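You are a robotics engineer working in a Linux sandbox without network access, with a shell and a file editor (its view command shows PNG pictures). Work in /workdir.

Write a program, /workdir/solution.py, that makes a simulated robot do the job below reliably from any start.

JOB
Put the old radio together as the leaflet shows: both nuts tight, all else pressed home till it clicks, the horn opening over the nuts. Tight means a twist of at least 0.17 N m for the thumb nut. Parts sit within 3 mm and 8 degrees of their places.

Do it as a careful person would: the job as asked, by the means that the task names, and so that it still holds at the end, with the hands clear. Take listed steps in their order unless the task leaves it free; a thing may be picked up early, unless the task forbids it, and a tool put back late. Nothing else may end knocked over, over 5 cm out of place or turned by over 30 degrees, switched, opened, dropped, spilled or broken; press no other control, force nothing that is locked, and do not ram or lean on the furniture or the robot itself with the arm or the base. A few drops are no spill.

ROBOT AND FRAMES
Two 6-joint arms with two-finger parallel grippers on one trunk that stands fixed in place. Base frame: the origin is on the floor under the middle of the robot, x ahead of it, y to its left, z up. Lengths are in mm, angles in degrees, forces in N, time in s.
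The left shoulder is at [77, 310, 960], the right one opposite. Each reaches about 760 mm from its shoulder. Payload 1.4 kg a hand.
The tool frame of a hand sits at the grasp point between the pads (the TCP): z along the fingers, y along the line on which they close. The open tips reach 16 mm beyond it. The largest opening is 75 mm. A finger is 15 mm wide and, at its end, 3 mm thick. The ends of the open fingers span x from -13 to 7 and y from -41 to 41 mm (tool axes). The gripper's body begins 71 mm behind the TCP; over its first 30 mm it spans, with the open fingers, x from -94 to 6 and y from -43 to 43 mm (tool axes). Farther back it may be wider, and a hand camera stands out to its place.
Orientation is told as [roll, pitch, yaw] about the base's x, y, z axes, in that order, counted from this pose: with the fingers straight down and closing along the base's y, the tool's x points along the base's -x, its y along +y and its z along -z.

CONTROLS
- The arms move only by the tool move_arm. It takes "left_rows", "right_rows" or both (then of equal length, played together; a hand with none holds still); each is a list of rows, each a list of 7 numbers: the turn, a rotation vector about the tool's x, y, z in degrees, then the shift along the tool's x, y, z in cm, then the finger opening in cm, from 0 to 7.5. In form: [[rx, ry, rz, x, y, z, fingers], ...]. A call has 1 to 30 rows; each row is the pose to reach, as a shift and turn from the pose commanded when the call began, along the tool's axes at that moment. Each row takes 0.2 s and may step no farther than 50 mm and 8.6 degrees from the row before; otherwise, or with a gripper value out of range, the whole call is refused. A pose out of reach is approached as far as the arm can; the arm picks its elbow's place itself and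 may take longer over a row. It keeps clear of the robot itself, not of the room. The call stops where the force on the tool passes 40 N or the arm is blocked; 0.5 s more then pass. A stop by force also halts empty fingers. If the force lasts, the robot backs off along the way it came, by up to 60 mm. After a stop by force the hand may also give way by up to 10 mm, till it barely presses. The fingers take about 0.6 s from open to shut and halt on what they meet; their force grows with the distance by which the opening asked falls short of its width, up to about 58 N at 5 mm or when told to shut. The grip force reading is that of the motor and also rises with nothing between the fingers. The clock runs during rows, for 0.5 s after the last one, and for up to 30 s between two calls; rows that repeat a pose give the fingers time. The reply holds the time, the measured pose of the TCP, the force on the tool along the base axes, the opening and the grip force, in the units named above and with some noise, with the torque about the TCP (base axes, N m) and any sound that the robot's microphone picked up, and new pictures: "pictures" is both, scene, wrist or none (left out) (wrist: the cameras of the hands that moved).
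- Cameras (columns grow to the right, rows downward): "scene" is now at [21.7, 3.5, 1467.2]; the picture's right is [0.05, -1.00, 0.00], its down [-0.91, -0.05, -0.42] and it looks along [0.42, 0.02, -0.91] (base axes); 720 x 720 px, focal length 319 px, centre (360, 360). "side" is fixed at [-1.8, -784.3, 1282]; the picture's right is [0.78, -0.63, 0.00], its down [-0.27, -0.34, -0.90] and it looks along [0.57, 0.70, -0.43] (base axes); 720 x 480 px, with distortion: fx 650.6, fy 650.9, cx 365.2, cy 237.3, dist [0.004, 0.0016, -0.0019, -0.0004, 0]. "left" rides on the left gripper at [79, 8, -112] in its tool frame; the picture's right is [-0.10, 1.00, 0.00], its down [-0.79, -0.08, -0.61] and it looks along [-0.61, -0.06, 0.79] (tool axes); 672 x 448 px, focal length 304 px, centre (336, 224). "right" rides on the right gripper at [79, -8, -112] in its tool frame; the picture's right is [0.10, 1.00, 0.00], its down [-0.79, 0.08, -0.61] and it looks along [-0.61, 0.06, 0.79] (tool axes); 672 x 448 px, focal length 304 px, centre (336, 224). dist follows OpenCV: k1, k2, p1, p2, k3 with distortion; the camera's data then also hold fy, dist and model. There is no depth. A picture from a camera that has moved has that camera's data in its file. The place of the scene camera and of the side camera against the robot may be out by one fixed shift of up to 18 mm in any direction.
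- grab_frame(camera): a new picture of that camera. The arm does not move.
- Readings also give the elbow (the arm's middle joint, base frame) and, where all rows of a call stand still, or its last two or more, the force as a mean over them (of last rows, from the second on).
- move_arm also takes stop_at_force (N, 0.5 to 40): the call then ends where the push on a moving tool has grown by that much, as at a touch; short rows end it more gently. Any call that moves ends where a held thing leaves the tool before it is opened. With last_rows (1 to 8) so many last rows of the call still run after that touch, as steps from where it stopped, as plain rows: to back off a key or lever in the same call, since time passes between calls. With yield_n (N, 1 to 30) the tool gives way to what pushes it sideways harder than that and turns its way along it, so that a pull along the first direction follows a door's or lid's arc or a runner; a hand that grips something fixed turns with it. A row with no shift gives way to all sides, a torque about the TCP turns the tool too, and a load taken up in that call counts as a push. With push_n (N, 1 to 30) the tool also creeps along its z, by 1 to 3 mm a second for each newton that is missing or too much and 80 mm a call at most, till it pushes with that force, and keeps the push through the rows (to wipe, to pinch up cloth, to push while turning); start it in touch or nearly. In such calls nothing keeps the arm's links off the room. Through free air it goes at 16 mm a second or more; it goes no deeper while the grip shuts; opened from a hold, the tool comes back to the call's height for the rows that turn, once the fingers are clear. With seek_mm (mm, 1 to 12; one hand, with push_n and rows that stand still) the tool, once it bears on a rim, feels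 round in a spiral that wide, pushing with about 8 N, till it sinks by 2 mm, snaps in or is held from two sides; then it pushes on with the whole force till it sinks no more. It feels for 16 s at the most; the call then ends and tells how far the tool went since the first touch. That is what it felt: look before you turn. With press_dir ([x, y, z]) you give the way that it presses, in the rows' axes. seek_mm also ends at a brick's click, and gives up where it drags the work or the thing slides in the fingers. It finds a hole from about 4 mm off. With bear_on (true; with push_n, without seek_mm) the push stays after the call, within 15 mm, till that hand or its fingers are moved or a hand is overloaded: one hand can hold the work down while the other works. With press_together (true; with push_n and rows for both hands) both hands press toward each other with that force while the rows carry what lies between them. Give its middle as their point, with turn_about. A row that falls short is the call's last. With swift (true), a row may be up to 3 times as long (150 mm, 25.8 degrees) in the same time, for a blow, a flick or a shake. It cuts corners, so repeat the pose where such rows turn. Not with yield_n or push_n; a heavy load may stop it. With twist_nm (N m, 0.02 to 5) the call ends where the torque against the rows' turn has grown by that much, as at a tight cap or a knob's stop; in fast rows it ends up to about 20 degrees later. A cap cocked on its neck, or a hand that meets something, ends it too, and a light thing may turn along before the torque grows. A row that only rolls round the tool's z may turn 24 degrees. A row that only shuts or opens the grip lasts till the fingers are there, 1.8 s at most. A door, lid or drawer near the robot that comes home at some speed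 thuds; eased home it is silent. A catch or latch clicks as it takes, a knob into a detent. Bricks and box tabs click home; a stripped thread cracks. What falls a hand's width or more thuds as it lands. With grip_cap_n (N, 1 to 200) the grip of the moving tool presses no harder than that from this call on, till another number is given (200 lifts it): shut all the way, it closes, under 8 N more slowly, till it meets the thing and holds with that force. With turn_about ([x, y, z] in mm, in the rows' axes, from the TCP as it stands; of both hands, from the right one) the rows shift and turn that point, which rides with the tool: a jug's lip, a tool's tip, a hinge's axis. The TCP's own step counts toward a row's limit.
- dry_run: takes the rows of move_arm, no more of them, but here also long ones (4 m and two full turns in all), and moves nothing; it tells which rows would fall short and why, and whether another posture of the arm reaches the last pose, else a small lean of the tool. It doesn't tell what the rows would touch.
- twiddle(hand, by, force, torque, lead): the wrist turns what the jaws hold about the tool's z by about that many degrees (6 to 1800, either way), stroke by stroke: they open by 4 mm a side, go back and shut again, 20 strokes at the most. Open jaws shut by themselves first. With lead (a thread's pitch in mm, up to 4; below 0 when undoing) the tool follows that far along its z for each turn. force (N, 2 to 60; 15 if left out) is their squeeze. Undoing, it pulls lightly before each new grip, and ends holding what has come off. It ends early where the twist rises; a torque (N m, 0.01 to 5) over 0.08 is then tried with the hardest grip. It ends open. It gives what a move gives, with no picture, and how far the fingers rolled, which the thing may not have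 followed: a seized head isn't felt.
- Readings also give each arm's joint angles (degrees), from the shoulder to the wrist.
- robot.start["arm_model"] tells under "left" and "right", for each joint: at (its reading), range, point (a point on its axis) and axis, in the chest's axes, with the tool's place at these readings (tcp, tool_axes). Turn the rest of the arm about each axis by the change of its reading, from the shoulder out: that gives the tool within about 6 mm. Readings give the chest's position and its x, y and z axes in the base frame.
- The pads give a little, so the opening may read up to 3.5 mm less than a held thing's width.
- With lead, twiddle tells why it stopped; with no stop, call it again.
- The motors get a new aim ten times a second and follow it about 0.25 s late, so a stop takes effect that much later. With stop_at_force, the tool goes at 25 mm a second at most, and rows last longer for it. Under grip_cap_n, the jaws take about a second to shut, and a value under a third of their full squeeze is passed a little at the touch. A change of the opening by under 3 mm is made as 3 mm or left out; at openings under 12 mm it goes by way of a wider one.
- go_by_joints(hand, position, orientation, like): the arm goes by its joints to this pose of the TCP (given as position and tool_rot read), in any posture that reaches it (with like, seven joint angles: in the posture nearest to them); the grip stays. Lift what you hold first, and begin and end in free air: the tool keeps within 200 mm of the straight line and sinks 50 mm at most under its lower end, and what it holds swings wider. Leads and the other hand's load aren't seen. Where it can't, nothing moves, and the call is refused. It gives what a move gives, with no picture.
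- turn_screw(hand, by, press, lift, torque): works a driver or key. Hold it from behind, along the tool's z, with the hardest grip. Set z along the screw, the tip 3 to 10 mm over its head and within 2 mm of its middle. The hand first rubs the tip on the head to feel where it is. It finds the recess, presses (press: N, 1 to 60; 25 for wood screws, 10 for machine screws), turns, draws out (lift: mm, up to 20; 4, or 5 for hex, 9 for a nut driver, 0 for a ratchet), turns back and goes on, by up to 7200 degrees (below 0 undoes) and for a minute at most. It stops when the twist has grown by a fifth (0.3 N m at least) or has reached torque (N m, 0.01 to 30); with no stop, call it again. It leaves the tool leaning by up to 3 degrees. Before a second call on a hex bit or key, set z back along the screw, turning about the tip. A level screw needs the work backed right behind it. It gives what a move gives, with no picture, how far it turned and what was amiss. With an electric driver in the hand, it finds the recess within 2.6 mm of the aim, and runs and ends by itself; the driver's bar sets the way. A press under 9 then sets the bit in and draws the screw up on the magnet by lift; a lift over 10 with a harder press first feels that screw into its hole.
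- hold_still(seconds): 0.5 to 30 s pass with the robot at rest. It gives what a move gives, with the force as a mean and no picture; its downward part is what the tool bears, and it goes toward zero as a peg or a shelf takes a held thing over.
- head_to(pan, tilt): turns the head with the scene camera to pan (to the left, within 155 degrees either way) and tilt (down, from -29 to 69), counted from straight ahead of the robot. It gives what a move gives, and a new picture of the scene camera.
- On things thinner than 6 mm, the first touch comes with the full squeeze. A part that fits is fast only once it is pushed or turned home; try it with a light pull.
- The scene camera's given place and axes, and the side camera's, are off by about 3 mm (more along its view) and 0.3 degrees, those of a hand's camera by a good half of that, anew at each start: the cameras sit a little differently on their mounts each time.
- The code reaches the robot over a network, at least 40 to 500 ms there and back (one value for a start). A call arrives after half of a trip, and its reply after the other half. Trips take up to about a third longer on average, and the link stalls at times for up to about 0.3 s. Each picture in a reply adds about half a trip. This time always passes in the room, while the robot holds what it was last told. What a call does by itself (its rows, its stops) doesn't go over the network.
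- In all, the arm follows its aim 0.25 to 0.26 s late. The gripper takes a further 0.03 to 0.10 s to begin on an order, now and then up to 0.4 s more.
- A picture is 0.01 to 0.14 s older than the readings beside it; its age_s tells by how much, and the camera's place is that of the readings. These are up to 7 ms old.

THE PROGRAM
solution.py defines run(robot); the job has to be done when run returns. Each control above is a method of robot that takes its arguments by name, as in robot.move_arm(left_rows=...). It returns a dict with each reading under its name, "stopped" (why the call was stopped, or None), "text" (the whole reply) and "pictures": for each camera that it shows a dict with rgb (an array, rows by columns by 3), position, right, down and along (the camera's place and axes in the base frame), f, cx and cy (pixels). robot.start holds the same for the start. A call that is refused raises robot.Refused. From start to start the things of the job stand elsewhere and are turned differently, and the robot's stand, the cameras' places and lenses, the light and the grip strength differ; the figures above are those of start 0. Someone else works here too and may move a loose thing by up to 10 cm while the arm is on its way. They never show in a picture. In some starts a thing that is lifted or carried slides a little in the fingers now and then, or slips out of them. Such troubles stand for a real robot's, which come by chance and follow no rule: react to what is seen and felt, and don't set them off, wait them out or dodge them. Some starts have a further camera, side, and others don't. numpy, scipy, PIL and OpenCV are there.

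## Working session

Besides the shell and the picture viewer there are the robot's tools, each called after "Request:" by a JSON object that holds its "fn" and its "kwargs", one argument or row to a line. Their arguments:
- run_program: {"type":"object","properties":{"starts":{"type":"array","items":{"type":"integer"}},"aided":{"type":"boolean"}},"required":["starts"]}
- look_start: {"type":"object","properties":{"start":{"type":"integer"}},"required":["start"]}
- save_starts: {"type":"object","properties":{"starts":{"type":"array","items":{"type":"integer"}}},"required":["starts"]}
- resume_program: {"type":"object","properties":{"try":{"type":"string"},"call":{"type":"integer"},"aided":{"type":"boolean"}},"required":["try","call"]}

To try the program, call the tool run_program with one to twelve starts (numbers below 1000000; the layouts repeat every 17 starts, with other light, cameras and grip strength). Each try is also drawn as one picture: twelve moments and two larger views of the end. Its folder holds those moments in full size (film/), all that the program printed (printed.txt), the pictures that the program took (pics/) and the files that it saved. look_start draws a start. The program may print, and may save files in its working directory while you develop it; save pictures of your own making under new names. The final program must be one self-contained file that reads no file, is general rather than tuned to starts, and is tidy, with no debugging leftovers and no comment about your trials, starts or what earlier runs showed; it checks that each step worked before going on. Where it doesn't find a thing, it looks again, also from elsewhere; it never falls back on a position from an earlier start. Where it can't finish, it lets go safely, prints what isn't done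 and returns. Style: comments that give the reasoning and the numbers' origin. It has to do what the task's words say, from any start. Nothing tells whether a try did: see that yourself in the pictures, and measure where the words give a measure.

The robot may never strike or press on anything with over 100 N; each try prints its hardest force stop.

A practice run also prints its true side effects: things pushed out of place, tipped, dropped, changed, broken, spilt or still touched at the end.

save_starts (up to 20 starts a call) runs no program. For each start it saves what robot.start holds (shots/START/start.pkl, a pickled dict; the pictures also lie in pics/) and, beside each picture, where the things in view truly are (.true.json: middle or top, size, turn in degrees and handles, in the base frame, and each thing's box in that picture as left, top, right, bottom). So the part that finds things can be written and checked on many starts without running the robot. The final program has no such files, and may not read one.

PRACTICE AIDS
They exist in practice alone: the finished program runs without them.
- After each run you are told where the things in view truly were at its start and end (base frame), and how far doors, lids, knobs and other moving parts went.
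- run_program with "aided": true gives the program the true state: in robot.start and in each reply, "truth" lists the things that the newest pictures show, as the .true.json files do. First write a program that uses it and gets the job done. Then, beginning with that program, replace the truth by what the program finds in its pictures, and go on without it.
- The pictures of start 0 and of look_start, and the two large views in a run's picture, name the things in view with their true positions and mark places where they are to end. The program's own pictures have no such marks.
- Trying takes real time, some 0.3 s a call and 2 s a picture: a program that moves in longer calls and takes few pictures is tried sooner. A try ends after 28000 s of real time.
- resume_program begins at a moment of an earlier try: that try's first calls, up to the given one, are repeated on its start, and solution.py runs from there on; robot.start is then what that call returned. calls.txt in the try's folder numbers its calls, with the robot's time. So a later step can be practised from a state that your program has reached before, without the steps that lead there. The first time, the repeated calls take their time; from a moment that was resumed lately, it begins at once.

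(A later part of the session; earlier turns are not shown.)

Request:
{"fn": "run_program", "kwargs": {
  "starts": [0,9,11,15],
  "aided": true
}}

```text
start 0: the program ran to its end; ended at 532 s after 225 calls; force stops 0; side effects: none; picture: runs/018_start0/film.png
truly, at the start (base frame, mm): radio cabinet middle [585.0, -40.0, 779.0], turned -90.0 degrees; brass link middle [391.0, -93.0, 749.0], turned -123.0 degrees; thumb nut middle [465.0, -296.0, 748.0], turned -105.0 degrees; thumb nut middle [455.0, -129.0, 748.0], turned 172.0 degrees; radio knob middle [400.0, -244.0, 751.0], turned 43.0 degrees; radio knob middle [491.0, -396.0, 751.0], turned 81.0 degrees; radio valve middle [426.0, 37.0, 757.0], turned 109.0 degrees; radio valve middle [632.0, 289.0, 757.0], turned -32.0 degrees; radio valve middle [557.0, 378.0, 757.0], turned 47.0 degrees; radio valve middle [466.0, 395.0, 757.0], turned 8.0 degrees; tuning coil middle [643.0, 210.0, 748.0], turned 50.0 degrees; tuning coil middle [432.0, 139.0, 748.0], turned -152.0 degrees; speaker horn middle [619.0, -394.0, 789.0], turned 13.0 degrees; coil holder middle [470.0, 245.0, 750.0], turned -90.0 degrees
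truly, at the end (base frame, mm): radio cabinet middle [584.0, -40.0, 779.0], turned -90.0 degrees; brass link middle [391.0, -93.0, 749.0], turned -123.0 degrees; thumb nut middle [465.0, -296.0, 748.0], turned -105.0 degrees; thumb nut middle [455.0, -129.0, 748.0], turned 172.0 degrees; radio knob middle [400.0, -244.0, 751.0], turned 43.0 degrees; radio knob middle [491.0, -396.0, 751.0], turned 81.0 degrees; radio valve middle [426.0, 37.0, 757.0], turned 109.0 degrees; radio valve middle [632.0, 289.0, 757.0], turned -32.0 degrees; radio valve middle [557.0, 378.0, 757.0], turned 47.0 degrees; radio valve middle [466.0, 395.0, 757.0], turned 8.0 degrees; tuning coil middle [542.0, 100.0, 831.0], turned 90.0 degrees; tuning coil middle [542.0, 52.0, 831.0], turned 90.0 degrees; speaker horn middle [631.0, -162.0, 893.0], turned -91.0 degrees

start 9: the program ran to its end; ended at 525 s after 254 calls; force stops 0; side effects: none; picture: runs/018_start9/film.png
truly, at the start (base frame, mm): radio cabinet middle [534.0, -13.0, 779.0], turned -89.0 degrees; brass link middle [438.0, -306.0, 749.0], turned -132.0 degrees; thumb nut middle [400.0, 49.0, 748.0], turned 100.0 degrees; thumb nut middle [365.0, -28.0, 748.0], turned 162.0 degrees; radio knob middle [376.0, -121.0, 751.0], turned -45.0 degrees; radio knob middle [454.0, -408.0, 751.0], turned -45.0 degrees; radio valve middle [517.0, 345.0, 757.0], turned 146.0 degrees; radio valve middle [558.0, 262.0, 757.0], turned -99.0 degrees; radio valve middle [348.0, 286.0, 757.0], turned -107.0 degrees; radio valve middle [338.0, 134.0, 757.0], turned 165.0 degrees; tuning coil middle [448.0, 433.0, 748.0], turned 80.0 degrees; tuning coil middle [611.0, 260.0, 748.0], turned 57.0 degrees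; speaker horn middle [585.0, -293.0, 841.0], turned -115.0 degrees; coil holder middle [420.0, 295.0, 750.0], turned -90.0 degrees
truly, at the end (base frame, mm): radio cabinet middle [534.0, -13.0, 779.0], turned -89.0 degrees; brass link middle [438.0, -306.0, 749.0], turned -132.0 degrees; thumb nut middle [400.0, 49.0, 748.0], turned 100.0 degrees; thumb nut middle [365.0, -28.0, 748.0], turned 162.0 degrees; radio knob middle [376.0, -121.0, 751.0], turned -45.0 degrees; radio knob middle [454.0, -408.0, 751.0], turned -45.0 degrees; radio valve middle [517.0, 345.0, 757.0], turned 146.0 degrees; radio valve middle [558.0, 262.0, 757.0], turned -99.0 degrees; radio valve middle [348.0, 286.0, 757.0], turned -107.0 degrees; radio valve middle [338.0, 134.0, 757.0], turned 165.0 degrees; tuning coil middle [488.0, 126.0, 831.0], turned 91.0 degrees; tuning coil middle [490.0, 78.0, 831.0], turned 91.0 degrees; speaker horn middle [583.0, -134.0, 893.0], turned -89.0 degrees; coil holder middle [420.0, 295.0, 750.0], turned -90.0 degrees
horn: it did not click
horn: the fingers met something
horn: it did not click

start 11: the program ran to its end; ended at 605 s after 241 calls; force stops 1, the hardest at 50 N; side effects: none; picture: runs/018_start11/film.png
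truly, at the start (base frame, mm): radio cabinet middle [585.0, 60.0, 779.0], turned -90.0 degrees; brass link middle [567.0, -196.0, 749.0], turned 160.0 degrees; thumb nut middle [415.0, 57.0, 748.0], turned 31.0 degrees; thumb nut middle [440.0, -65.0, 748.0], turned -102.0 degrees; radio knob middle [431.0, -249.0, 751.0], turned -61.0 degrees; radio knob middle [388.0, -160.0, 751.0], turned -99.0 degrees; radio valve middle [379.0, 325.0, 757.0], turned -15.0 degrees; radio valve middle [441.0, 491.0, 757.0], turned 163.0 degrees; radio valve middle [432.0, 125.0, 756.0], turned -159.0 degrees; radio valve middle [625.0, 311.0, 757.0], turned 108.0 degrees; tuning coil middle [468.0, 239.0, 755.0], turned 61.0 degrees; tuning coil middle [434.0, 191.0, 748.0], turned -118.0 degrees; speaker horn middle [608.0, -344.0, 789.0], turned 0.0 degrees; coil holder middle [470.0, 345.0, 750.0], turned -90.0 degrees
truly, at the end (base frame, mm): radio cabinet middle [585.0, 60.0, 779.0], turned -90.0 degrees; brass link middle [567.0, -196.0, 749.0], turned 160.0 degrees; thumb nut middle [415.0, 57.0, 748.0], turned 31.0 degrees; thumb nut middle [440.0, -65.0, 748.0], turned -102.0 degrees; radio knob middle [431.0, -249.0, 751.0], turned -61.0 degrees; radio knob middle [388.0, -160.0, 751.0], turned -99.0 degrees; radio valve middle [563.0, 514.0, 783.0], turned -90.0 degrees; radio valve middle [441.0, 491.0, 757.0], turned 163.0 degrees; radio valve middle [522.0, 473.0, 756.0], turned -121.0 degrees; radio valve middle [410.0, -13.0, 756.0], turned -57.0 degrees; tuning coil middle [479.0, 212.0, 762.0], turned -180.0 degrees; tuning coil middle [543.0, 152.0, 831.0], turned 90.0 degrees; speaker horn middle [631.0, -62.0, 893.0], turned -91.0 degrees; coil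 holder middle [470.0, 345.0, 750.0], turned -90.0 degrees
green coil: it did not click
green coil: no hand can take it as it lies
green coil: it did not click

start 15: the program ran to its end; ended at 488 s after 195 calls; force stops 0; side effects: none; picture: runs/018_start15/film.png
truly, at the start (base frame, mm): radio cabinet middle [535.0, 60.0, 779.0], turned -90.0 degrees; brass link middle [587.0, -384.0, 749.0], turned -17.0 degrees; thumb nut middle [438.0, -345.0, 748.0], turned -46.0 degrees; thumb nut middle [374.0, -29.0, 748.0], turned 134.0 degrees; radio knob middle [347.0, 84.0, 751.0], turned -14.0 degrees; radio knob middle [338.0, -127.0, 751.0], turned -164.0 degrees; radio valve middle [594.0, 429.0, 757.0], turned -129.0 degrees; radio valve middle [459.0, 507.0, 757.0], turned -108.0 degrees; radio valve middle [373.0, 216.0, 757.0], turned 95.0 degrees; radio valve middle [536.0, 434.0, 757.0], turned 100.0 degrees; tuning coil middle [524.0, 316.0, 748.0], turned -10.0 degrees; tuning coil middle [612.0, 303.0, 748.0], turned 55.0 degrees; speaker horn middle [478.0, -227.0, 789.0], turned 34.0 degrees; coil holder middle [420.0, 345.0, 750.0], turned -90.0 degrees
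truly, at the end (base frame, mm): radio cabinet middle [535.0, 60.0, 779.0], turned -90.0 degrees; brass link middle [587.0, -384.0, 749.0], turned -17.0 degrees; thumb nut middle [438.0, -345.0, 748.0], turned -46.0 degrees; thumb nut middle [374.0, -29.0, 748.0], turned 134.0 degrees; radio knob middle [347.0, 84.0, 751.0], turned -14.0 degrees; radio knob middle [338.0, -127.0, 751.0], turned -164.0 degrees; radio valve middle [594.0, 429.0, 757.0], turned -129.0 degrees; radio valve middle [459.0, 507.0, 757.0], turned -108.0 degrees; radio valve middle [373.0, 216.0, 757.0], turned 95.0 degrees; radio valve middle [536.0, 434.0, 757.0], turned 100.0 degrees; tuning coil middle [493.0, 200.0, 831.0], turned 89.0 degrees; tuning coil middle [493.0, 152.0, 831.0], turned 89.0 degrees; speaker horn middle [461.0, -191.0, 841.0], turned -5.0 degrees; coil holder middle [420.0, 345.0, 750.0], turned -90.0 degrees
blue coil: it is not where it was
horn: it is not where it was
horn: it is not where it was
horn: it is not where it was
horn: it is not where it was
horn: it is not where it was
```

```bash
cd /workdir; for s in 0 9; do echo "=== $s"; awk '/STEP 11/{p=1} p' runs/018_start$s/log.txt | grep -v ' look [0-9]' | grep -v 'socket #' | cut -c1-210 | awk '/ horn #/{n++; if(n%2) next} {print}' | head -120; done
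```

```text
=== 0
 395.3 STEP 11 horn
 403.2 survey #102 cabinet [591.4 -40.9 812.7] [ 0.  -0.  -0.2] []
 407.9    loose #103 0.68 0.80 903.06 [ 598.3 -301.1  792.8] z [0.23, -0.97, 0.0]
 408.2    loose #104 0.68 0.80 885.10 [ 598.2 -301.3  793.7] z [0.23, -0.97, -0.0]
 408.4    loose #105 0.08 0.51 -14.77 [ 612.  -425.8  748.2] z [0.0, 0.0, 1.0]
 408.7    loose #106 0.45 0.73 700.02 [ 599.  -289.3  767.5] z [0.18, -0.95, 0.24]
 408.9    loose #107 0.20 0.59 283.41 [ 598.4 -297.1  768.3] z [0.31, -0.95, 0.07]
 409.1    loose #108 0.16 0.55 196.70 [ 603.  -295.9  769. ] z [0.12, -0.99, 0.06]
 409.2    loose #109 0.70 0.81 897.12 [ 598.8 -300.4  787.4] z [0.23, -0.97, 0.03]
 414.9 PLAN horn R grip 56 at [-18.1  -0.7  74.5] z [0.92, 0.23, 0.32] cost 27.7 take 1.9 put 1.5 spare
 420.9    loose #110 0.70 0.84 962.51 [ 598.4 -301.8  790.3] z [0.22, -0.97, 0.02]
 420.9   take horn [ 0.2 -1.   1.3] [-0.  -0.9  0.2]
 421.9   at grip horn [ 1.2 -1.8  2.3] [ 0.2  0.1 -0.3]
 422.6   at grip horn [ 0.1 -0.7  0.9] [0.1 0.2 0.3]
 423.3   gripped right gap 16.3 horn 15.80
 425.7    held #111 0.60 968.98 [ 594.9 -300.7  821. ] z [0.23, -0.97, 0.02]
 425.8    held #112 0.50 891.00 [ 603.9 -310.4  807.2] z [0.19, -0.98, 0.04]
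 429.4    held #113 0.69 932.56 [ 540.7 -431.1  801.3] z [-0.48, -0.84, 0.25]
 429.5    held #114 0.55 882.81 [ 539.6 -442.4  793.5] z [-0.5, -0.83, 0.26]
 431.5   laid right gap 16.3 [ 1.1 -4.8 -3.2] [-0.2 -0.1  0.1] [ 0.   0.1  0.4 -0.1 -0.1  0. ]
 435.7    loose #115 0.81 0.80 89.44 [ 491.2 -399.9  748.5] z [-0.01, -0.01, 1.0]
 435.9    loose #116 0.70 0.84 880.37 [ 540.9 -433.9  766.6] z [-0.49, -0.84, 0.25]
 436.1    loose #117 0.38 0.85 806.86 [ 536.3 -436.4  790. ] z [-0.48, -0.87, 0.04]
 436.2    loose #118 0.13 0.59 127.82 [ 468.3 -518.   748.7] z [0.01, 0.0, 1.0]
 436.4    loose #119 0.80 0.84 885.23 [ 541.4 -433.8  764.8] z [-0.49, -0.84, 0.26]
 436.6    loose #120 0.19 0.63 392.16 [ 537.  -436.4  769.3] z [-0.42, -0.91, 0.06]
 436.8    loose #121 0.17 0.58 348.04 [ 539.5 -433.8  767.1] z [-0.41, -0.91, 0.08]
 436.9    loose #122 0.73 0.86 913.76 [ 541.9 -433.9  761.9] z [-0.49, -0.83, 0.26]
 441.9 PLAN horn R grip 369 at [-16.8   0.   79.8] z [0.64, 0.0, -0.77] cost 18.1 take 1.2 put 1.3 spare
 448.0    loose #123 0.69 0.46 431.52 [ 543.5 -428.   765.1] z [-0.48, -0.84, 0.24]
 448.0   take horn [-3.4  0.3  5.4] [-0.3 -0.7 -0. ]
 449.3   at grip horn [ 0.1 -0.6  0.2] [0.1 0.2 0.5]
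 450.1   gripped right gap 15.6 horn 15.80
 452.4    held #124 0.55 393.23 [ 543.4 -429.   799.5] z [-0.48, -0.84, 0.25]
 452.6    held #125 0.05 359.59 [ 556.5 -427.   906.4] z [-0.49, -0.57, -0.66]
 458.5    held #126 0.13 128.42 [ 528.4 -320.6  776.7] z [0.0, 0.03, 1.0]
 458.7    held #127 0.18 241.50 [ 536.8 -291.3  744.2] z [-0.06, -0.15, 0.99]
 460.8   laid right gap 15.6 [ 0.6 -6.5 -3.1] [-0.4 -0.1  0.1] [-0.1  0.6 -0.2 -0.1  0.6 -0.2]
 467.3    loose #128 0.88 0.98 117.55 [ 467.4 -298.8  748.6] z [-0.0, 0.0, 1.0]
 467.5    loose #129 0.70 0.65 718.06 [ 537.7 -321.2  746.8] z [-0.0, -0.0, 1.0]
 467.7    loose #130 0.18 0.42 32.43 [ 500.2 -322.2  792.2] z [1.0, -0.08, 0.02]
 467.9    loose #131 0.68 0.65 680.98 [ 537.3 -321.2  747.2] z [-0.0, -0.0, 1.0]
 468.1    loose #132 0.12 0.37 -125.24 [ 456.3 -305.1  765.6] z [0.94, -0.18, 0.28]
 468.3    loose #133 0.23 0.52 -0.28 [ 689.6 -418.5  768.5] z [-0.56, 0.83, 0.06]
 468.5    loose #134 0.12 0.42 7.19 [ 459.6 -304.7  767.4] z [0.98, 0.18, 0.08]
 468.7    loose #135 0.74 0.65 740.90 [ 538.9 -321.3  744.3] z [0.01, 0.0, 1.0]
 473.8 PLAN horn R grip 264 at [-16.3   0.6 150.4] z [-0.5, -0.75, -0.43] cost 9.2 take 5.7 put 3.5 final
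 482.8    loose #136 0.59 0.77 827.96 [ 537.6 -324.6  748.2] z [-0.01, 0.0, 1.0]
 482.8   take horn [-2.7  1.2  0.5] [ 0.  -1.1  0.3]
 485.5   at grip horn [-0.8 -1.9 -0.1] [ 0.   0.  -0.5]
 486.9   gripped right gap 27.6 horn 26.00
 493.2    held #137 0.23 366.95 [ 534.8 -322.8  780. ] z [0.01, -0.01, 1.0]
 493.3    held #138 0.52 900.97 [ 532.3 -337.   779.4] z [0.04, 0.08, 1.0]
 493.3   slid [-13.5   0.3  -0.6] [ 0.6  4.6 -1.7]
 502.9   posts 151 8.98 [[-224.10166401756004, 146.62182985273034, 203.43936663334296], [-74.4099012360175, 249.9674961488957, 189.13771464332376]] [1. 1.] [1.6 1.2]
 520.1    horn #142 0.64 [ 646.3 -170.3  829.8] z [-0.07, 0.05, 1.0]
 520.2    horn #144 0.89 [ 645.8 -169.6  830.2] z [-0.07, 0.05, 1.0]
 520.2   line up right gap 27.1 [-14.8   6.6  14.5] [ 2.7  3.8 -2.4] [0. 0. 0.] [0. 0. 0.]
 536.0    horn #148 0.42 [ 632.  -163.2  815. ] z [-0.01, -0.03, 1.0]
 536.1    horn #150 0.19 [ 629.  -153.7  820.5] z [-0.01, -0.03, 1.0]
 536.2   line up right gap 27.0 [ 2.1 -9.3  4.8] [-1.4  0.3 -0.5] [0. 0. 0.] [0. 0. 0.]
 553.3    horn #154 0.39 [ 634.5 -171.2  812.4] z [0.0, 0.01, 1.0]
 553.4    horn #156 0.80 [ 633.2 -169.7  813.3] z [0.0, 0.01, 1.0]
 553.4   line up right gap 27.0 [-2.2  6.7 -2.4] [ 0.6 -0.2 -0.9] [0. 0. 0.] [0. 0. 0.]
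 567.3    horn #160 0.46 [ 632.3 -167.   813.3] z [-0.01, -0.01, 1.0]
 567.4    horn #162 0.89 [ 631.4 -166.1  813.4] z [-0.01, -0.01, 1.0]
 567.4   line up right gap 26.8 [-0.4  3.1 -2.3] [-0.5  0.7  1.1] [0. 0. 0.] [0. 0. 0.]
 572.6   lined up: tilt 63 eye [-108.6  -59.2  200.6] gap 26.8
 572.6 STATE lined11 call 209
 577.0     dip [0. 0.] -> [-0.9  0.5 -9.1] turn [0.2 0.1 0.1] F [1.6, -0.3, 2.2] T [-0.05, 0.09, -0.01] lag [-0.1  0.1  0.1 -0.1  0.  -0.2] 
 579.2     light [0. 0.] -> [ -2.    2.8 -10.9] turn [ 0.6  0.3 -0.1] F [-1.7, -0.5, 2.7] T [-0.07, 0.12, 0.04] lag [ 0.   0.3  0.3  1.4 -1.9 -1.3] 
 589.0    horn #166 0.50 [ 631.7 -165.2  802.9] z [-0.01, 0.02, 1.0]
 589.1    horn #168 0.86 [ 630.7 -163.9  803.5] z [-0.01, 0.02, 1.0]
 589.1   seen [-0.3 -0.9 -9.2]
 593.3     push (6,) -> [0.4 0.7 6.7] turn [ 0.8  0.4 -0.8] F [-4.5, -2.3, 7.3] T [-0.06, 0.21, 0.06] lag [ 0.3  0.8  0.7  2.9 -3.  -2.6] 
 595.7     push (11,) -> [ 0.1 -0.4  3.8] turn [ 0.6  0.5 -1.1] F [5.2, -4.4, 14.2] T [-0.28, 0.56, 0.37] lag [ 0.3  1.3  0.2  6.  -4.9 -3.6] snap
 600.4     push (0,) -> [0.  1.1 7.8] turn [ 1.1  0.6 -0.7] F [-9.5, -3.7, 2.5] T [0.08, 0.14, 0.03] lag [ 0.3  0.1  0.8 -0.3 -0.6 -1.6] snap
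 605.0    seated #170 0.22 [ 630.2 -164.7  794.5] z [0.01, -0.0, 1.0]
 605.0 FITTED horn rel [1.5 0.2 0.8] [ 0.  -0.3 -1. ] truth [([631.0, -162.0, 893.0], -91.0, 0)]
 605.0 STATE done11 call 221
 605.0 RESULT 11 True
 618.8 survey #171 cabinet [591.4 -40.9 812.7] [ 0.  -0.  -0.2] []
=== 9
 276.0 STEP 11 horn
 283.9 survey #65 cabinet [545.2 -10.  812.3] [ 0.  -0.   1.2] []
 287.6    loose #66 0.76 0.73 657.01 [ 591.4 -288.2  746.5] z [-0.0, -0.0, 1.0]
 287.7 PLAN horn R grip 392 at [-28.2   0.  148.2] z [-0.64, -0.0, -0.77] cost 3.5 take 1.4 put 2.2 final
 290.2    loose #67 0.85 0.33 410.86 [ 591.4 -290.1  747.5] z [-0.0, 0.0, 1.0]
 290.2   take horn [-1.1 -1.2 -0.5] [ 0.2 -0.1 -0.1]
 291.5   at grip horn [ 0.8 -0.9 -0.4] [-0.2 -0.3 -0.1]
 292.5   gripped right gap 22.0 horn 22.50
 295.3    held #68 0.59 423.06 [ 589.  -289.9  781.6] z [0.01, 0.0, 1.0]
 295.5    held #69 0.54 404.51 [ 589.9 -295.7  781.8] z [0.0, 0.04, 1.0]
 300.7   posts 130 7.93 [[24.471185669677652, 292.94907032894685, 171.37167261616412], [-154.11273297525042, 242.2358600143922, 182.99058682719772]] [1. 1.] [1.7 1.8]
 312.4    horn #73 0.64 [ 579.5 -135.5  824.2] z [0.02, 0.02, 1.0]
 312.5    horn #75 0.91 [ 579.5 -135.3  824.3] z [0.02, 0.02, 1.0]
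 312.5   line up right gap 22.0 [8.3 4.  8.9] [ 0.9 -1.   1.4] [0. 0. 0.] [0. 0. 0.]
 322.2    horn #79 0.63 [ 590.3 -129.3  816.9] z [-0.0, 0.01, 1.0]
 322.3    horn #81 0.90 [ 590.5 -129.3  816.6] z [-0.0, 0.01, 1.0]
 322.3   line up right gap 22.0 [-2.8 -1.8  1.3] [ 0.5  0.1 -0.1] [0. 0. 0.] [0. 0. 0.]
 333.1    horn #85 0.57 [ 584.  -131.7  814.3] z [0.0, -0.01, 1.0]
 333.2    horn #87 0.86 [ 584.  -131.4  814.4] z [0.0, -0.01, 1.0]
 333.2   line up right gap 22.0 [ 3.7  0.2 -1. ] [-0.4 -0.2  0.1] [0. 0. 0.] [0. 0. 0.]
 343.3    horn #91 0.55 [ 588.6 -130.3  814.4] z [0.0, -0.0, 1.0]
 343.5    horn #93 0.68 [ 588.6 -129.7  814. ] z [0.0, -0.0, 1.0]
 343.5   line up right gap 22.0 [-1.  -1.4 -1.3] [-0.1 -0.2  0.2] [0. 0. 0.] [0. 0. 0.]
 343.5   lined up: tilt 41 eye [-99.8  -5.9 204.1] gap 22.0
 343.5 STATE lined11 call 131
 348.7     dip [0. 0.] -> [-0.8 -0.6 -7.2] turn [-0.1 -0.  -0.1] F [5.0, 2.2, 0.7] T [0.01, -0.01, 0.0] lag [-0.1 -0.   0.2 -0.4  0.4 -0.2] 
 350.5     light [0. 0.] -> [ -1.4  -1.  -10.7] turn [-0.   0.1  0. ] F [1.4, 0.0, 0.8] T [-0.02, 0.07, -0.01] lag [0.  0.3 0.4 2.  0.4 0. ] 
 358.6    horn #97 0.55 [ 587.3 -131.8  803.2] z [-0.01, 0.0, 1.0]
 358.7    horn #99 0.82 [ 587.1 -131.   803.6] z [-0.01, 0.0, 1.0]
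 358.7   seen [-0.5  0.1 -8.7]
 361.7     push (6,) -> [4.7 0.2 5. ] turn [ 0.1 -0.9  0.2] F [-2.9, -0.5, 4.3] T [-0.05, -0.1, -0.01] lag [0.1 0.9 0.4 5.2 0.8 0.3] 
 363.4     push (11,) -> [1.  0.4 3.2] turn [ 0.  -0.4  0.3] F [0.9, -0.7, 10.3] T [-0.09, 0.07, 0.03] lag [0.  1.4 0.4 8.6 1.2 0.2] 
 365.1     push (16,) -> [-1.5  0.9  2.1] turn [-0.1  0.2  0.4] F [0.0, -0.8, 12.2] T [0.01, -0.22, -0.05] lag [-0.1  1.3  1.4 11.6  1.9  0.2] 
 366.8     push (21,) -> [-7.1  0.7 -0.8] turn [0.  0.8 0.4] F [3.2, 0.6, 13.6] T [0.11, -0.26, 0.02] lag [-0.   2.2  0.5 16.1  2.2 -0.1] 
 368.5     push (26,) -> [-11.3   0.8  -2.8] turn [0.2 1.7 0.4] F [5.6, 0.4, 21.3] T [-0.02, -0.06, -0.03] lag [ 0.1  2.2  1.3 19.6  2.6 -0.2] 
 370.7   call 142 STOPPED stopped in row 5 (right hand): the arm was blocked; the commanded pose is now the measured one
 374.0     push (0,) -> [4.  4.9 5. ] turn [ 0.9 -0.7  0.2] F [-2.8, -2.4, 4.4] T [0.08, -0.18, 0.01] lag [ 0.   0.2  0.4  0.3 -0.6 -0.3] 
 374.0   SETBACK it did not click
 383.7    held #100 0.31 150.83 [ 592.6 -291.3  780. ] z [-0.01, 0.01, 1.0]
 383.8    held #101 0.58 431.18 [ 609.2 -290.7  779. ] z [-0.12, 0.01, 0.99]
 383.8   slid [-16.9  -7.3  -1.4] [-2.7  6.6  0.7]
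 385.8   laid right gap 21.8 [13.1  5.  -3.8] [ 0.2 -0.7  0. ] [-0.2  0.2  0.5  0.2  0.1 -0. ]
 392.9 survey #102 cabinet [545.2 -10.  812.3] [ 0.  -0.   1.2] []
 396.1    loose #103 0.70 0.71 702.26 [ 592.4 -293.6  746.4] z [0.0, 0.0, 1.0]
 396.4    loose #104 0.23 0.56 229.61 [ 530.3 -285.7  796.5] z [0.98, -0.19, -0.03]
 396.8    loose #105 0.70 0.71 658.00 [ 592.9 -293.8  747.5] z [-0.01, 0.0, 1.0]
 396.9    loose #106 0.25 0.37 126.55 [ 523.2 -262.4  766.6] z [0.91, -0.3, 0.27]
 397.1    loose #107 0.16 0.40 -76.78 [ 504.6 -202.   768.1] z [0.89, -0.45, 0.07]
 397.3    loose #108 0.26 0.60 339.42 [ 569.6 -288.8  767.8] z [0.97, -0.21, 0.07]
 397.4    loose #109 0.68 0.73 702.80 [ 593.3 -293.7  746.1] z [-0.0, 0.0, 1.0]
 397.5 PLAN horn R grip 191 at [ 0.   0.2 46.8] z [-0.0, -0.77, -0.64] cost 4.1 take 0.9 put 3.2 final
 401.6    loose #110 0.46 0.65 603.35 [ 588.5 -287.8  737. ] z [-0.03, 0.0, 1.0]
 401.6   take horn [-5.  -7.   8.7] [-1.2  0.7 -1.1]
 403.1   at grip horn [-5.3  0.4  4.3] [-0.1 -1.5 -0.2]
 404.1   at grip horn [-5.3 -0.1  2.3] [-0.1 -1.5 -0.3]
 404.1   SETBACK the fingers met something
 410.9 survey #111 cabinet [545.2 -10.  812.3] [ 0.  -0.   1.2] []
 414.7    loose #112 0.52 0.74 629.13 [ 597.1 -288.3  738.6] z [0.02, -0.0, 1.0]
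 414.9    loose #113 0.20 0.49 125.18 [ 499.9 -277.5  793. ] z [0.99, 0.11, 0.01]
 415.2    loose #114 0.75 0.71 693.84 [ 593.5 -289.8  747.3] z [-0.01, 0.0, 1.0]
 415.6    loose #115 0.20 0.52 131.33 [ 493.2 -283.1  767.6] z [0.95, 0.16, 0.26]
 416.0    loose #116 0.24 0.43 14.30 [ 474.1 -250.   767.2] z [1.0, 0.01, 0.07]
 416.3    loose #117 0.17 0.45 18.36 [ 487.9 -242.1  768.1] z [0.99, -0.08, 0.07]
 416.6    loose #118 0.71 0.70 739.85 [ 594.1 -289.6  746. ] z [-0.0, 0.0, 1.0]
 416.6 PLAN horn R grip 392 at [-28.2   0.  148.2] z [-0.64, -0.0, -0.77] cost 6.5 take 2.9 put 2.2 final
 419.9    loose #119 0.75 0.33 386.64 [ 592.8 -292.8  747.1] z [0.01, 0.0, 1.0]
 419.9   take horn [-2.2 -6.  -9.6] [ 0.4 -0.7  0.4]
 421.0   at grip horn [ 1.7 -0.1  0. ] [-0.3  0.4 -0.3]
 421.7   at grip horn [ 1.6 -0.3 -0. ] [-0.2  0.   0.1]
 422.4   gripped right gap 22.0 horn 22.50
 424.6    held #120 0.62 408.07 [ 588.6 -293.5  779.6] z [0.01, 0.01, 1.0]
 424.8    held #121 0.56 411.09 [ 593.9 -287.   779.9] z [-0.02, -0.03, 1.0]
 428.9   posts 132 8.44 [[-231.96553237877583, 201.3954211061774, 199.22538745083705], [22.001127718079374, 306.2290465863595, 199.3580768861924]] [1. 1.] [1.2 1.8]
 438.0    horn #125 0.68 [ 582.1 -130.8  822.2] z [0.02, 0.01, 1.0]
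 438.0    horn #127 0.86 [ 582.2 -130.9  821.8] z [0.02, 0.01, 1.0]
 438.0   line up right gap 22.0 [ 5.4 -0.3  6.5] [ 0.4 -1.2  0.1] [0. 0. 0.] [0. 0. 0.]
 447.1    horn #131 0.60 [ 585.5 -129.4  817.1] z [-0.0, -0.01, 1.0]
 447.2    horn #133 0.82 [ 585.6 -129.6  816.9] z [-0.0, -0.01, 1.0]
 447.2   line up right gap 22.0 [ 2.  -1.6  1.6] [-0.8  0.2  1. ] [0. 0. 0.] [0. 0. 0.]
 455.5    horn #137 0.63 [ 590.  -131.1  818.8] z [-0.01, 0.01, 1.0]
 455.5    horn #139 0.89 [ 590.2 -131.4  818.4] z [-0.01, 0.01, 1.0]
 455.5   line up right gap 22.0 [-2.6  0.3  3.1] [ 0.8  0.6 -1.2] [0. 0. 0.] [0. 0. 0.]
 465.2    horn #143 0.62 [ 584.5 -129.6  813.3] z [0.01, -0.01, 1.0]
 465.4    horn #145 0.79 [ 584.7 -129.7  812.9] z [0.01, -0.01, 1.0]
 465.4   line up right gap 21.8 [ 2.9 -1.5 -2.4] [-0.5 -0.3  0.5] [0. 0. 0.] [0. 0. 0.]
 468.2   lined up: tilt 41 eye [-98.9  -9.2 207.3] gap 21.8
 468.2 STATE lined11 call 191
 471.6     dip [0. 0.] -> [-1.5 -0.6 -7.8] turn [-0.1  0.2 -0.1] F [5.5, 2.6, 0.1] T [-0.02, -0.06, -0.06] lag [-0.  -0.2  0.4 -0.6  0.3 -0.3] 
 473.7     light [0. 0.] -> [ -1.    0.4 -12.1] turn [ 0.2 -0.1 -0. ] F [6.5, 2.4, 4.6] T [-0.09, 0.16, 0.01] lag [ 0.   0.3  0.1  2.5  0.3 -0.1] 
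 482.5    horn #149 0.53 [ 586.7 -131.9  803.4] z [0.0, 0.01, 1.0]
 482.6    horn #151 0.79 [ 586.7 -131.6  803.4] z [0.0, 0.01, 1.0]
 482.6   seen [-0.9 -0.4 -8.9]
 487.4     push (6,) -> [3.5 1.4 4.5] turn [ 0.3 -0.7  0.1] F [-4.4, -1.4, 5.7] T [-0.02, -0.1, -0.01] lag [0.  0.8 0.5 4.9 0.7 0.1] 
 493.5     push (11,) -> [-0.7  1.1  2.9] turn [ 0.3 -0.   0.2] F [-1.5, -0.2, 9.5] T [-0.05, -0.06, -0.01] lag [0.1 1.2 0.7 8.  1.2 0.1] 
 495.8     push (16,) -> [-3.6  1.6  1.6] turn [0.1 0.7 0.3] F [0.4, -0.8, 14.6] T [-0.04, -0.18, 0.02] lag [-0.   1.   1.9 11.   1.9  0.1] 
 498.3     push (21,) -> [-8.6  0.6 -1.6] turn [0.1 1.5 0.4] F [2.9, 0.2, 18.0] T [0.01, -0.12, -0.04] lag [ 0.1  1.4  1.9 14.9  2.3  0. ] 
 501.1     push (26,) -> [-14.    0.3  -2.8] turn [0.1 2.2 0.5] F [8.1, 1.4, 22.2] T [-0.09, -0.06, -0.08] lag [ 0.2  2.   1.7 19.1  2.8 -0. ] 
 504.1   call 202 STOPPED stopped in row 5 (right hand): the arm was blocked; the commanded pose is now the measured one
 508.8     push (0,) -> [1.8 3.8 4.1] turn [ 0.8 -0.4  0.1] F [-2.3, -1.3, 5.3] T [0.02, -0.08, -0.01] lag [ 0.   0.3  0.3 -0.  -0.6 -0.3] 
 508.8   SETBACK it did not click
 525.5    held #152 0.28 58.24 [ 594.5 -293.5  780.3] z [-0.01, 0.02, 1.0]
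 525.6    held #153 0.60 458.55 [ 616.2 -287.7  780.3] z [-0.16, -0.01, 0.99]
 525.6   slid [-22.7 -13.   -0. ] [-4.8  8.9  0.5]
 530.3   laid right gap 21.8 [17.6  2.2 -6.8] [ 0.  -0.9 -0.1] [-0.1  0.2  0.5  0.4 -0.2  0. ]
 540.8 survey #154 cabinet [545.2 -10.  812.3] [ 0.  -0.   1.2] []
 546.3    loose #155 0.70 0.71 750.26 [ 596.1 -301.2  745.7] z [0.0, 0.01, 1.0]
 546.5    loose #156 0.22 0.57 112.82 [ 566.7 -198.   792.9] z [0.68, -0.73, 0.01]
 546.7    loose #157 0.68 0.71 732.87 [ 597.  -301.3  747.3] z [-0.01, 0.01, 1.0]
 546.9    loose #158 0.29 0.54 200.36 [ 555.8 -214.1  766.3] z [0.69, -0.67, 0.27]
 547.1    loose #159 0.16 0.45 -7.94 [ 541.  -196.5  768.3] z [0.72, -0.69, 0.08]
 547.3    loose #160 0.17 0.39 -13.04 [ 490.4 -240.6  768. ] z [0.95, -0.3, 0.07]
 547.4    loose #161 0.73 0.69 728.90 [ 595.4 -301.1  744.9] z [0.01, 0.01, 1.0]
 555.0 PLAN horn R grip 264 at [-16.3   0.6 150.4] z [-0.5, -0.75, -0.43] cost 9.2 take 5.6 put 3.5 final
 563.1    loose #162 0.77 0.36 575.30 [ 593.  -303.2  746.5] z [0.01, 0.01, 1.0]
 563.1   take horn [ 0.9 -0.4 -2.9] [ 0.1  0.4 -0.2]
 565.3   at grip horn [ 0.8 -1.2 -1.9] [ 0.5 -0.2  0.4]
 567.1   at grip horn [-0.  -0.1  0.4] [ 0.2  0.1 -0.1]
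 568.8   gripped right gap 27.8 horn 26.00
 572.4    held #163 0.19 123.20 [ 592.4 -300.3  781.3] z [0.01, 0.0, 1.0]
 572.6    held #164 0.69 574.36 [ 596.8 -308.8  780.3] z [0.0, 0.07, 1.0]
```

```bash
cd /workdir; f(){ grep -v ' look [0-9]' | grep -v 'socket #' | cut -c1-210 | awk '/ horn #/{n++; if(n%2) next} {print}'; }; echo 9; awk '$1>572' runs/018_start9/log.txt | f; echo 11;  awk '/STEP 11/{p=1} p' runs/018_start11/log.txt | f | grep -v 'loose #'; echo 15; awk '/STEP 11/{p=1} p' runs/018_start15/log.txt | f | awk '/PLAN/{p=1} /survey/{p=0} p'
```

```text
9
 572.4    held #163 0.19 123.20 [ 592.4 -300.3  781.3] z [0.01, 0.0, 1.0]
 572.6    held #164 0.69 574.36 [ 596.8 -308.8  780.3] z [0.0, 0.07, 1.0]
 572.6   slid [-6.   7.2 -1. ] [3.7 1.3 5.8]
 578.8   posts 254 6.86 [[-89.33462856349774, 274.72604965144575, 199.26382118939273], [-268.9360017907336, 115.21067831603443, 216.06505535956978]] [1. 1.] [2. 2.]
 590.7    horn #168 0.36 [ 590.8 -139.9  823.9] z [-0.01, 0.04, 1.0]
 590.8    horn #170 0.82 [ 590.6 -139.9  823.9] z [-0.01, 0.04, 1.0]
 590.8   line up right gap 27.3 [-2.7  8.8  8.6] [2.5 0.2 5.6] [0. 0. 0.] [0. 0. 0.]
 603.0    horn #174 0.57 [ 590.6 -132.8  815.4] z [-0.01, 0.04, 1.0]
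 603.1    horn #176 0.77 [ 590.1 -132.3  815.5] z [-0.01, 0.04, 1.0]
 603.1   line up right gap 27.3 [-2.4  1.2  0.2] [ 2.3  0.5 -0.3] [0. 0. 0.] [0. 0. 0.]
 614.1    horn #180 0.49 [ 587.4 -130.9  815.3] z [0.01, -0.02, 1.0]
 614.2    horn #182 0.47 [ 586.7 -129.2  815.9] z [0.01, -0.02, 1.0]
 614.2   line up right gap 27.3 [ 0.9 -1.9  0.5] [-1.2 -0.4 -0.3] [0. 0. 0.] [0. 0. 0.]
 614.2   lined up: tilt 67 eye [-113.4  -49.1  195.5] gap 27.3
 614.2 STATE lined11 call 237
 620.0     dip [0. 0.] -> [-1.3  1.  -7. ] turn [ 0.5 -0.2  0.2] F [1.2, 0.4, -0.2] T [0.09, 0.02, -0.04] lag [ 0.   0.5 -0.5  0.7 -0.3 -0.6] 
 622.1     light [0. 0.] -> [-2.6  3.2 -9.9] turn [ 0.6  0.1 -0.1] F [3.2, -0.6, 4.1] T [0.0, 0.08, 0.08] lag [ 0.   0.5 -0.4  2.6 -1.3 -1.3] 
 630.1    horn #186 0.56 [ 589.4 -136.1  803.2] z [-0.02, 0.04, 1.0]
 630.2    horn #188 0.89 [ 587.6 -132.7  803.5] z [-0.02, 0.04, 1.0]
 630.2   seen [-0.  -1.6 -8.8]
 633.5     push (6,) -> [0.  2.5 6.9] turn [ 1.1  0.2 -0.5] F [-0.6, -2.5, 10.1] T [-0.25, 0.33, 0.01] lag [ 0.2  1.   0.1  4.5 -2.4 -2.7] 
 635.3     push (11,) -> [-0.9  1.4  5.2] turn [ 1.1  0.6 -0.7] F [-1.4, -1.7, 12.8] T [-0.2, 0.22, -0.07] lag [ 0.4  1.2  0.5  7.4 -3.9 -3.7] 
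 637.3     push (16,) -> [-2.3  0.9  2.4] turn [ 1.   1.1 -0.9] F [1.1, -3.0, 17.1] T [0.18, 0.11, 0.14] lag [ 0.4  1.3  0.7 10.7 -5.2 -4.5] snap
 641.4     push (0,) -> [2.  2.8 8.3] turn [ 1.6  0.2 -0.7] F [-4.6, -2.9, 2.6] T [-0.21, 0.19, -0.17] lag [ 0.4  0.3  0.2  0.8 -0.6 -2.2] snap
 645.2    seated #190 0.15 [ 586.9 -134.4  791. ] z [0.01, 0.02, 1.0]
 645.2 FITTED horn rel [ 1.9  1.1 -0.2] [ 1.3 -0.6  2.7] truth [([583.0, -134.0, 893.0], -89.0, 0)]
 645.2 STATE done11 call 250
 645.2 RESULT 11 True
 657.4 survey #191 cabinet [545.2 -10.  812.3] [ 0.  -0.   1.2] []
11
 466.1 STEP 11 horn
 474.6 survey #110 cabinet [588.8  63.5 811.8] [ 0.   0.  -0.3] []
 488.6 PLAN horn R grip 546 at [-0.1 -0.2 46.8] z [0.2, 0.74, -0.64] cost 21.5 take 4.3 put 1.6 spare
 499.1   take horn [-2.5  3.3  9.2] [0.6 1.  0.1]
 501.8   at grip horn [-0.1  1.7  0.9] [-0.  -0.1  0.3]
 503.6   gripped right gap 14.3 horn 14.00
 508.1    held #114 0.57 374.69 [ 612.8 -237.3  823.3] z [-0.03, -1.0, -0.04]
 508.3    held #115 0.08 466.81 [ 545.4 -222.9  852.6] z [0.58, -0.7, -0.41]
 517.4    held #116 0.46 642.22 [ 491.7 -277.5  782.9] z [-0.05, -0.03, 1.0]
 517.6    held #117 0.13 889.44 [ 485.2 -268.4  748.6] z [0.13, -0.2, 0.97]
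 521.2   laid right gap 14.3 [ 6.5  2.  -3.4] [ 0.1 -0.2 -0.2] [ 0.3 -0.   0.1  0.1 -0.3  0. ]
 541.0 PLAN horn L grip 572 at [-16.3  -0.7 150.2] z [-0.5, 0.84, -0.22] cost 10.0 take 5.5 put 4.5 final
 557.2   take horn [-3.1 -6.3 -2.2] [ 0.2  0.2 -0.5]
 560.0   at grip horn [ 1.   2.8 -0.7] [-0.3  0.   0.5]
 562.0   at grip horn [-0.5 -1.4  0.7] [ 0.1  0.1 -0.1]
 563.5   gripped left gap 27.8 horn 26.00
 567.0    held #131 0.27 208.46 [ 488.1 -262.8  778.9] z [0.02, -0.01, 1.0]
 567.1    held #132 0.66 655.43 [ 493.1 -258.1  778.1] z [0.0, -0.03, 1.0]
 567.1   slid [-6.5 -1.   0.2] [-0.6  1.6 -0. ]
 577.0   posts 400 8.05 [[-285.1517681649865, -105.09338704532, 189.54357577981273], [-153.40962546257765, -257.5534372810113, 211.6907154987191]] [1. 1.] [1.7 1.9]
 589.8    horn #136 0.67 [632.6 -55.3 821.5] z [-0.03, -0.02, 1.0]
 589.9    horn #138 0.91 [632.1 -55.7 821.8] z [-0.03, -0.02, 1.0]
 589.9   line up left gap 27.8 [-3.9 -3.   7.1] [-1.3  1.8  1.3] [0. 0. 0.] [0. 0. 0.]
 605.3    horn #142 0.66 [630.7 -51.4 811.5] z [-0.01, -0.03, 1.0]
 605.4    horn #144 0.90 [630.5 -51.7 811.5] z [-0.01, -0.03, 1.0]
 605.4   line up left gap 27.6 [-2.2 -7.  -3.3] [-1.7  0.5 -0.5] [0. 0. 0.] [0. 0. 0.]
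 618.6    horn #148 0.62 [629.2 -57.  816.5] z [-0.01, -0.01, 1.0]
 618.7    horn #150 0.85 [628.8 -57.3 816.8] z [-0.01, -0.01, 1.0]
 618.7   line up left gap 27.4 [-0.6 -1.4  2. ] [-0.4  0.7 -0.1] [0. 0. 0.] [0. 0. 0.]
 618.7   lined up: tilt 80 eye [-108.3   59.8  188.7] gap 27.4
 618.7 STATE lined11 call 223
 625.2     dip [0. 0.] -> [  0.6   0.4 -10. ] turn [ 0.1 -0.1  0.1] F [-0.3, 0.1, 0.1] T [0.05, -0.01, -0.03] lag [-0.  -0.   0.3 -0.1  0.1 -0.3] 
 627.7     light [0. 0.] -> [ -0.1   0.6 -12.8] turn [-0.   0.5  0.2] F [-4.1, 2.2, 3.4] T [0.09, 0.04, 0.03] lag [-0.   0.4  0.6  1.8  0.2  0.9] 
 638.9    horn #154 0.52 [629.3 -58.7 801.1] z [0.02, 0.02, 1.0]
 639.0    horn #156 0.93 [628.3 -59.3 801.8] z [0.02, 0.02, 1.0]
 639.0   seen [  0.   -0.6 -10. ]
 643.7     push (6,) -> [-0.4 -0.7  4.6] turn [-0.4  0.6 -0. ] F [-4.7, 2.2, 9.4] T [0.44, 0.16, 0.07] lag [-0.2  0.4  1.7  4.1  0.8  2. ] 
 646.1     push (11,) -> [-1.9 -0.1  2.5] turn [-0.4  1.  -0.2] F [3.3, 1.2, 11.8] T [0.21, 0.04, 0.07] lag [-0.2  0.7  2.   8.3  1.4  3. ] 
 648.1     push (16,) -> [-4.   0.9  0.2] turn [-0.2  1.3  0.2] F [4.2, -0.3, 14.5] T [0.09, -0.07, 0.0] lag [-0.2  1.9  0.4 13.5  1.3  4.1] 
 650.4     push (21,) -> [-7.   3.3 -5. ] turn [0.6 2.3 0.3] F [-1.7, 2.0, 19.7] T [-0.03, -0.33, 0.21] lag [-0.2  2.   1.4 16.2  1.4  4.5] snap
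 655.3     push (0,) -> [-0.2 -1.6  6.8] turn [-1.1  0.6  0.2] F [0.5, 1.8, 3.8] T [0.64, 0.4, 0.12] lag [-0.2  0.2  0.4  0.3  0.3  1.6] snap
 661.3    seated #158 0.20 [629.3 -58.  795. ] z [0.02, -0.03, 1.0]
 661.3 FITTED horn rel [ 1.5 -2.   0.2] [-2.1 -0.7 -3.2] truth [([631.0, -62.0, 893.0], -91.0, 0)]
 661.3 STATE done11 call 237
 661.3 RESULT 11 True
 675.8 survey #159 cabinet [588.8  63.5 811.8] [ 0.   0.  -0.3] []
15
 350.7 PLAN horn R grip 26 at [-33.3   0.  146.4] z [0.98, -0.0, -0.17] cost 13.3 take 2.6 put 1.5 spare
 356.8    loose #92 0.90 0.85 630.33 [ 419.4 -146.5  792.5] z [0.55, -0.83, -0.01]
 356.8   take horn [ 3.5 -0.7  0.1] [ 0.3 -0.8  0.2]
 358.6   at grip horn [ 0.4 -0.7 -0.9] [-0.2 -0.3  0.7]
 360.3   gripped right gap 22.4 horn 22.50
 363.2    held #93 0.95 523.99 [ 422.4 -148.1  825.2] z [0.55, -0.83, 0.01]
 369.7    held #94 0.94 140.05 [ 561.8 -316.4  775. ] z [0.04, -0.02, 1.0]
 371.8   laid right gap 22.4 [11.1 -4.4 -7.2] [-0.2 -0.7  0.1] [ 0.   0.   0.2  0.6 -0.3 -0.1]
 378.0    loose #95 0.74 0.89 77.73 [ 587.3 -391.6  747.8] z [0.01, 0.0, 1.0]
 378.1    loose #96 0.74 0.89 74.14 [ 587.2 -391.6  748. ] z [0.0, -0.0, 1.0]
 378.2    loose #97 0.29 0.65 43.93 [ 583.1 -374.3  756.5] z [0.15, -0.98, -0.13]
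 378.3    loose #98 0.54 0.73 75.53 [ 579.5 -382.3  765.3] z [-0.01, 0.0, -1.0]
 378.4    loose #99 0.78 0.88 73.81 [ 586.6 -391.3  746.4] z [0.08, 0.01, 1.0]
 378.6    loose #100 0.74 0.55 655.07 [ 580.4 -321.6  745.4] z [-0.0, 0.01, 1.0]
 378.8    loose #101 0.13 0.37 25.77 [ 552.1 -298.9  791. ] z [0.71, -0.7, 0.02]
 379.0    loose #102 0.74 0.55 676.33 [ 580.5 -321.6  745.4] z [-0.01, 0.01, 1.0]
 379.2    loose #103 0.08 0.23 -302.51 [ 640.8 -203.3  768.8] z [-0.13, -0.96, 0.24]
 379.3    loose #104 0.12 0.22 -294.59 [ 549.3 -201.3  766.8] z [0.44, -0.9, 0.07]
 379.5    loose #105 0.05 0.10 -284.18 [ 566.4 -208.7  767.5] z [0.51, -0.85, 0.07]
 379.6    loose #106 0.72 0.55 705.70 [ 580.9 -322.   744.5] z [-0.0, 0.01, 1.0]
 379.7 PLAN horn R grip 191 at [ 0.   0.2 46.8] z [-0.0, -0.77, -0.64] cost 3.7 take 1.8 put 2.0 final
 385.6    loose #107 0.61 0.30 541.44 [ 576.4 -320.4  747. ] z [0.0, 0.01, 1.0]
 385.6   SETBACK it is not where it was
 398.5 PLAN horn R grip 191 at [ 0.   0.2 46.8] z [-0.0, -0.77, -0.64] cost 7.0 take 3.5 put 2.0 final
 403.1    loose #111 0.62 0.33 521.08 [ 576.4 -320.9  746.3] z [0.0, 0.01, 1.0]
 403.1   SETBACK it is not where it was
 423.2 PLAN horn R grip 191 at [ 0.   0.2 46.8] z [-0.0, -0.77, -0.64] cost 9.9 take 4.9 put 2.0 final
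 429.8    loose #115 0.63 0.24 507.91 [ 576.3 -319.9  747.6] z [0.0, 0.0, 1.0]
 429.8   SETBACK it is not where it was
 447.6 PLAN horn R grip 191 at [ 0.   0.2 46.8] z [-0.0, -0.77, -0.64] cost 12.9 take 6.5 put 2.0 final
 453.2    loose #119 0.53 0.27 489.81 [ 576.5 -320.9  746.4] z [0.0, 0.01, 1.0]
 453.2   SETBACK it is not where it was
 471.0 PLAN horn R grip 512 at [-36.9   3.1 123. ] z [0.45, 0.45, -0.77] cost 14.1 take 1.5 put 1.4 spare
 477.7    loose #123 0.62 0.40 417.98 [ 576.8 -321.1  744.3] z [-0.01, 0.01, 1.0]
 477.7   take horn [-2.5 -0.1 -2.1] [ 0.  -0.5  0.5]
 479.3   at grip horn [-1.4 -1.2  3. ] [ 0.4 -0.5  0.2]
 480.6   at grip horn [-0.4  2.1 -1.1] [0.1 0.3 0.2]
 481.8   gripped right gap 18.5 horn 19.30
 485.4    held #124 0.46 153.91 [ 575.3 -324.2  776.4] z [-0.0, 0.02, 1.0]
 485.6    held #125 0.58 241.24 [ 582.7 -328.6  773.4] z [-0.05, 0.06, 1.0]
 485.6   slid [ 6.8 -7.3 -2.9] [-3.6 -2.5 -1.5]
 500.1    held #126 0.68 466.67 [ 440.7 -200.2  778.7] z [0.06, -0.0, 1.0]
 500.2    held #127 0.38 477.33 [ 470.7 -217.2  772.7] z [-0.15, 0.11, 0.98]
 504.3   laid right gap 18.5 [ 2.3 -5.  -4.3] [-0.2 -0.1  0.2] [ 0.  -0.   0.1  0.2  0.   0.1]
 512.6    loose #128 0.65 0.78 804.85 [ 462.9 -200.1  746.5] z [-0.02, 0.01, 1.0]
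 512.8    loose #129 0.17 0.66 351.15 [ 429.1 -223.3  791.9] z [0.89, 0.45, 0.01]
 513.0    loose #130 0.64 0.80 789.59 [ 460.9 -201.3  746.3] z [-0.01, 0.01, 1.0]
 513.1    loose #131 0.22 0.68 394.03 [ 437.8 -211.2  768.1] z [0.91, 0.33, 0.25]
 513.3    loose #132 0.18 0.64 346.29 [ 439.7 -212.9  768.8] z [0.87, 0.48, 0.05]
 513.4    loose #133 0.22 0.72 354.60 [ 442.1 -211.2  766. ] z [0.88, 0.47, 0.09]
 513.5    loose #134 0.71 0.82 853.43 [ 463.4 -199.4  740.1] z [0.02, 0.02, 1.0]
 513.7 PLAN horn R grip 392 at [-28.2   0.  148.2] z [-0.64, -0.0, -0.77] cost 4.9 take 1.4 put 3.5 final
 518.7    loose #135 0.73 0.21 -303.50 [ 464.7 -199.1  746.4] z [-0.03, 0.0, 1.0]
 518.7   SETBACK it is not where it was
 518.7 RESULT 11 False
```

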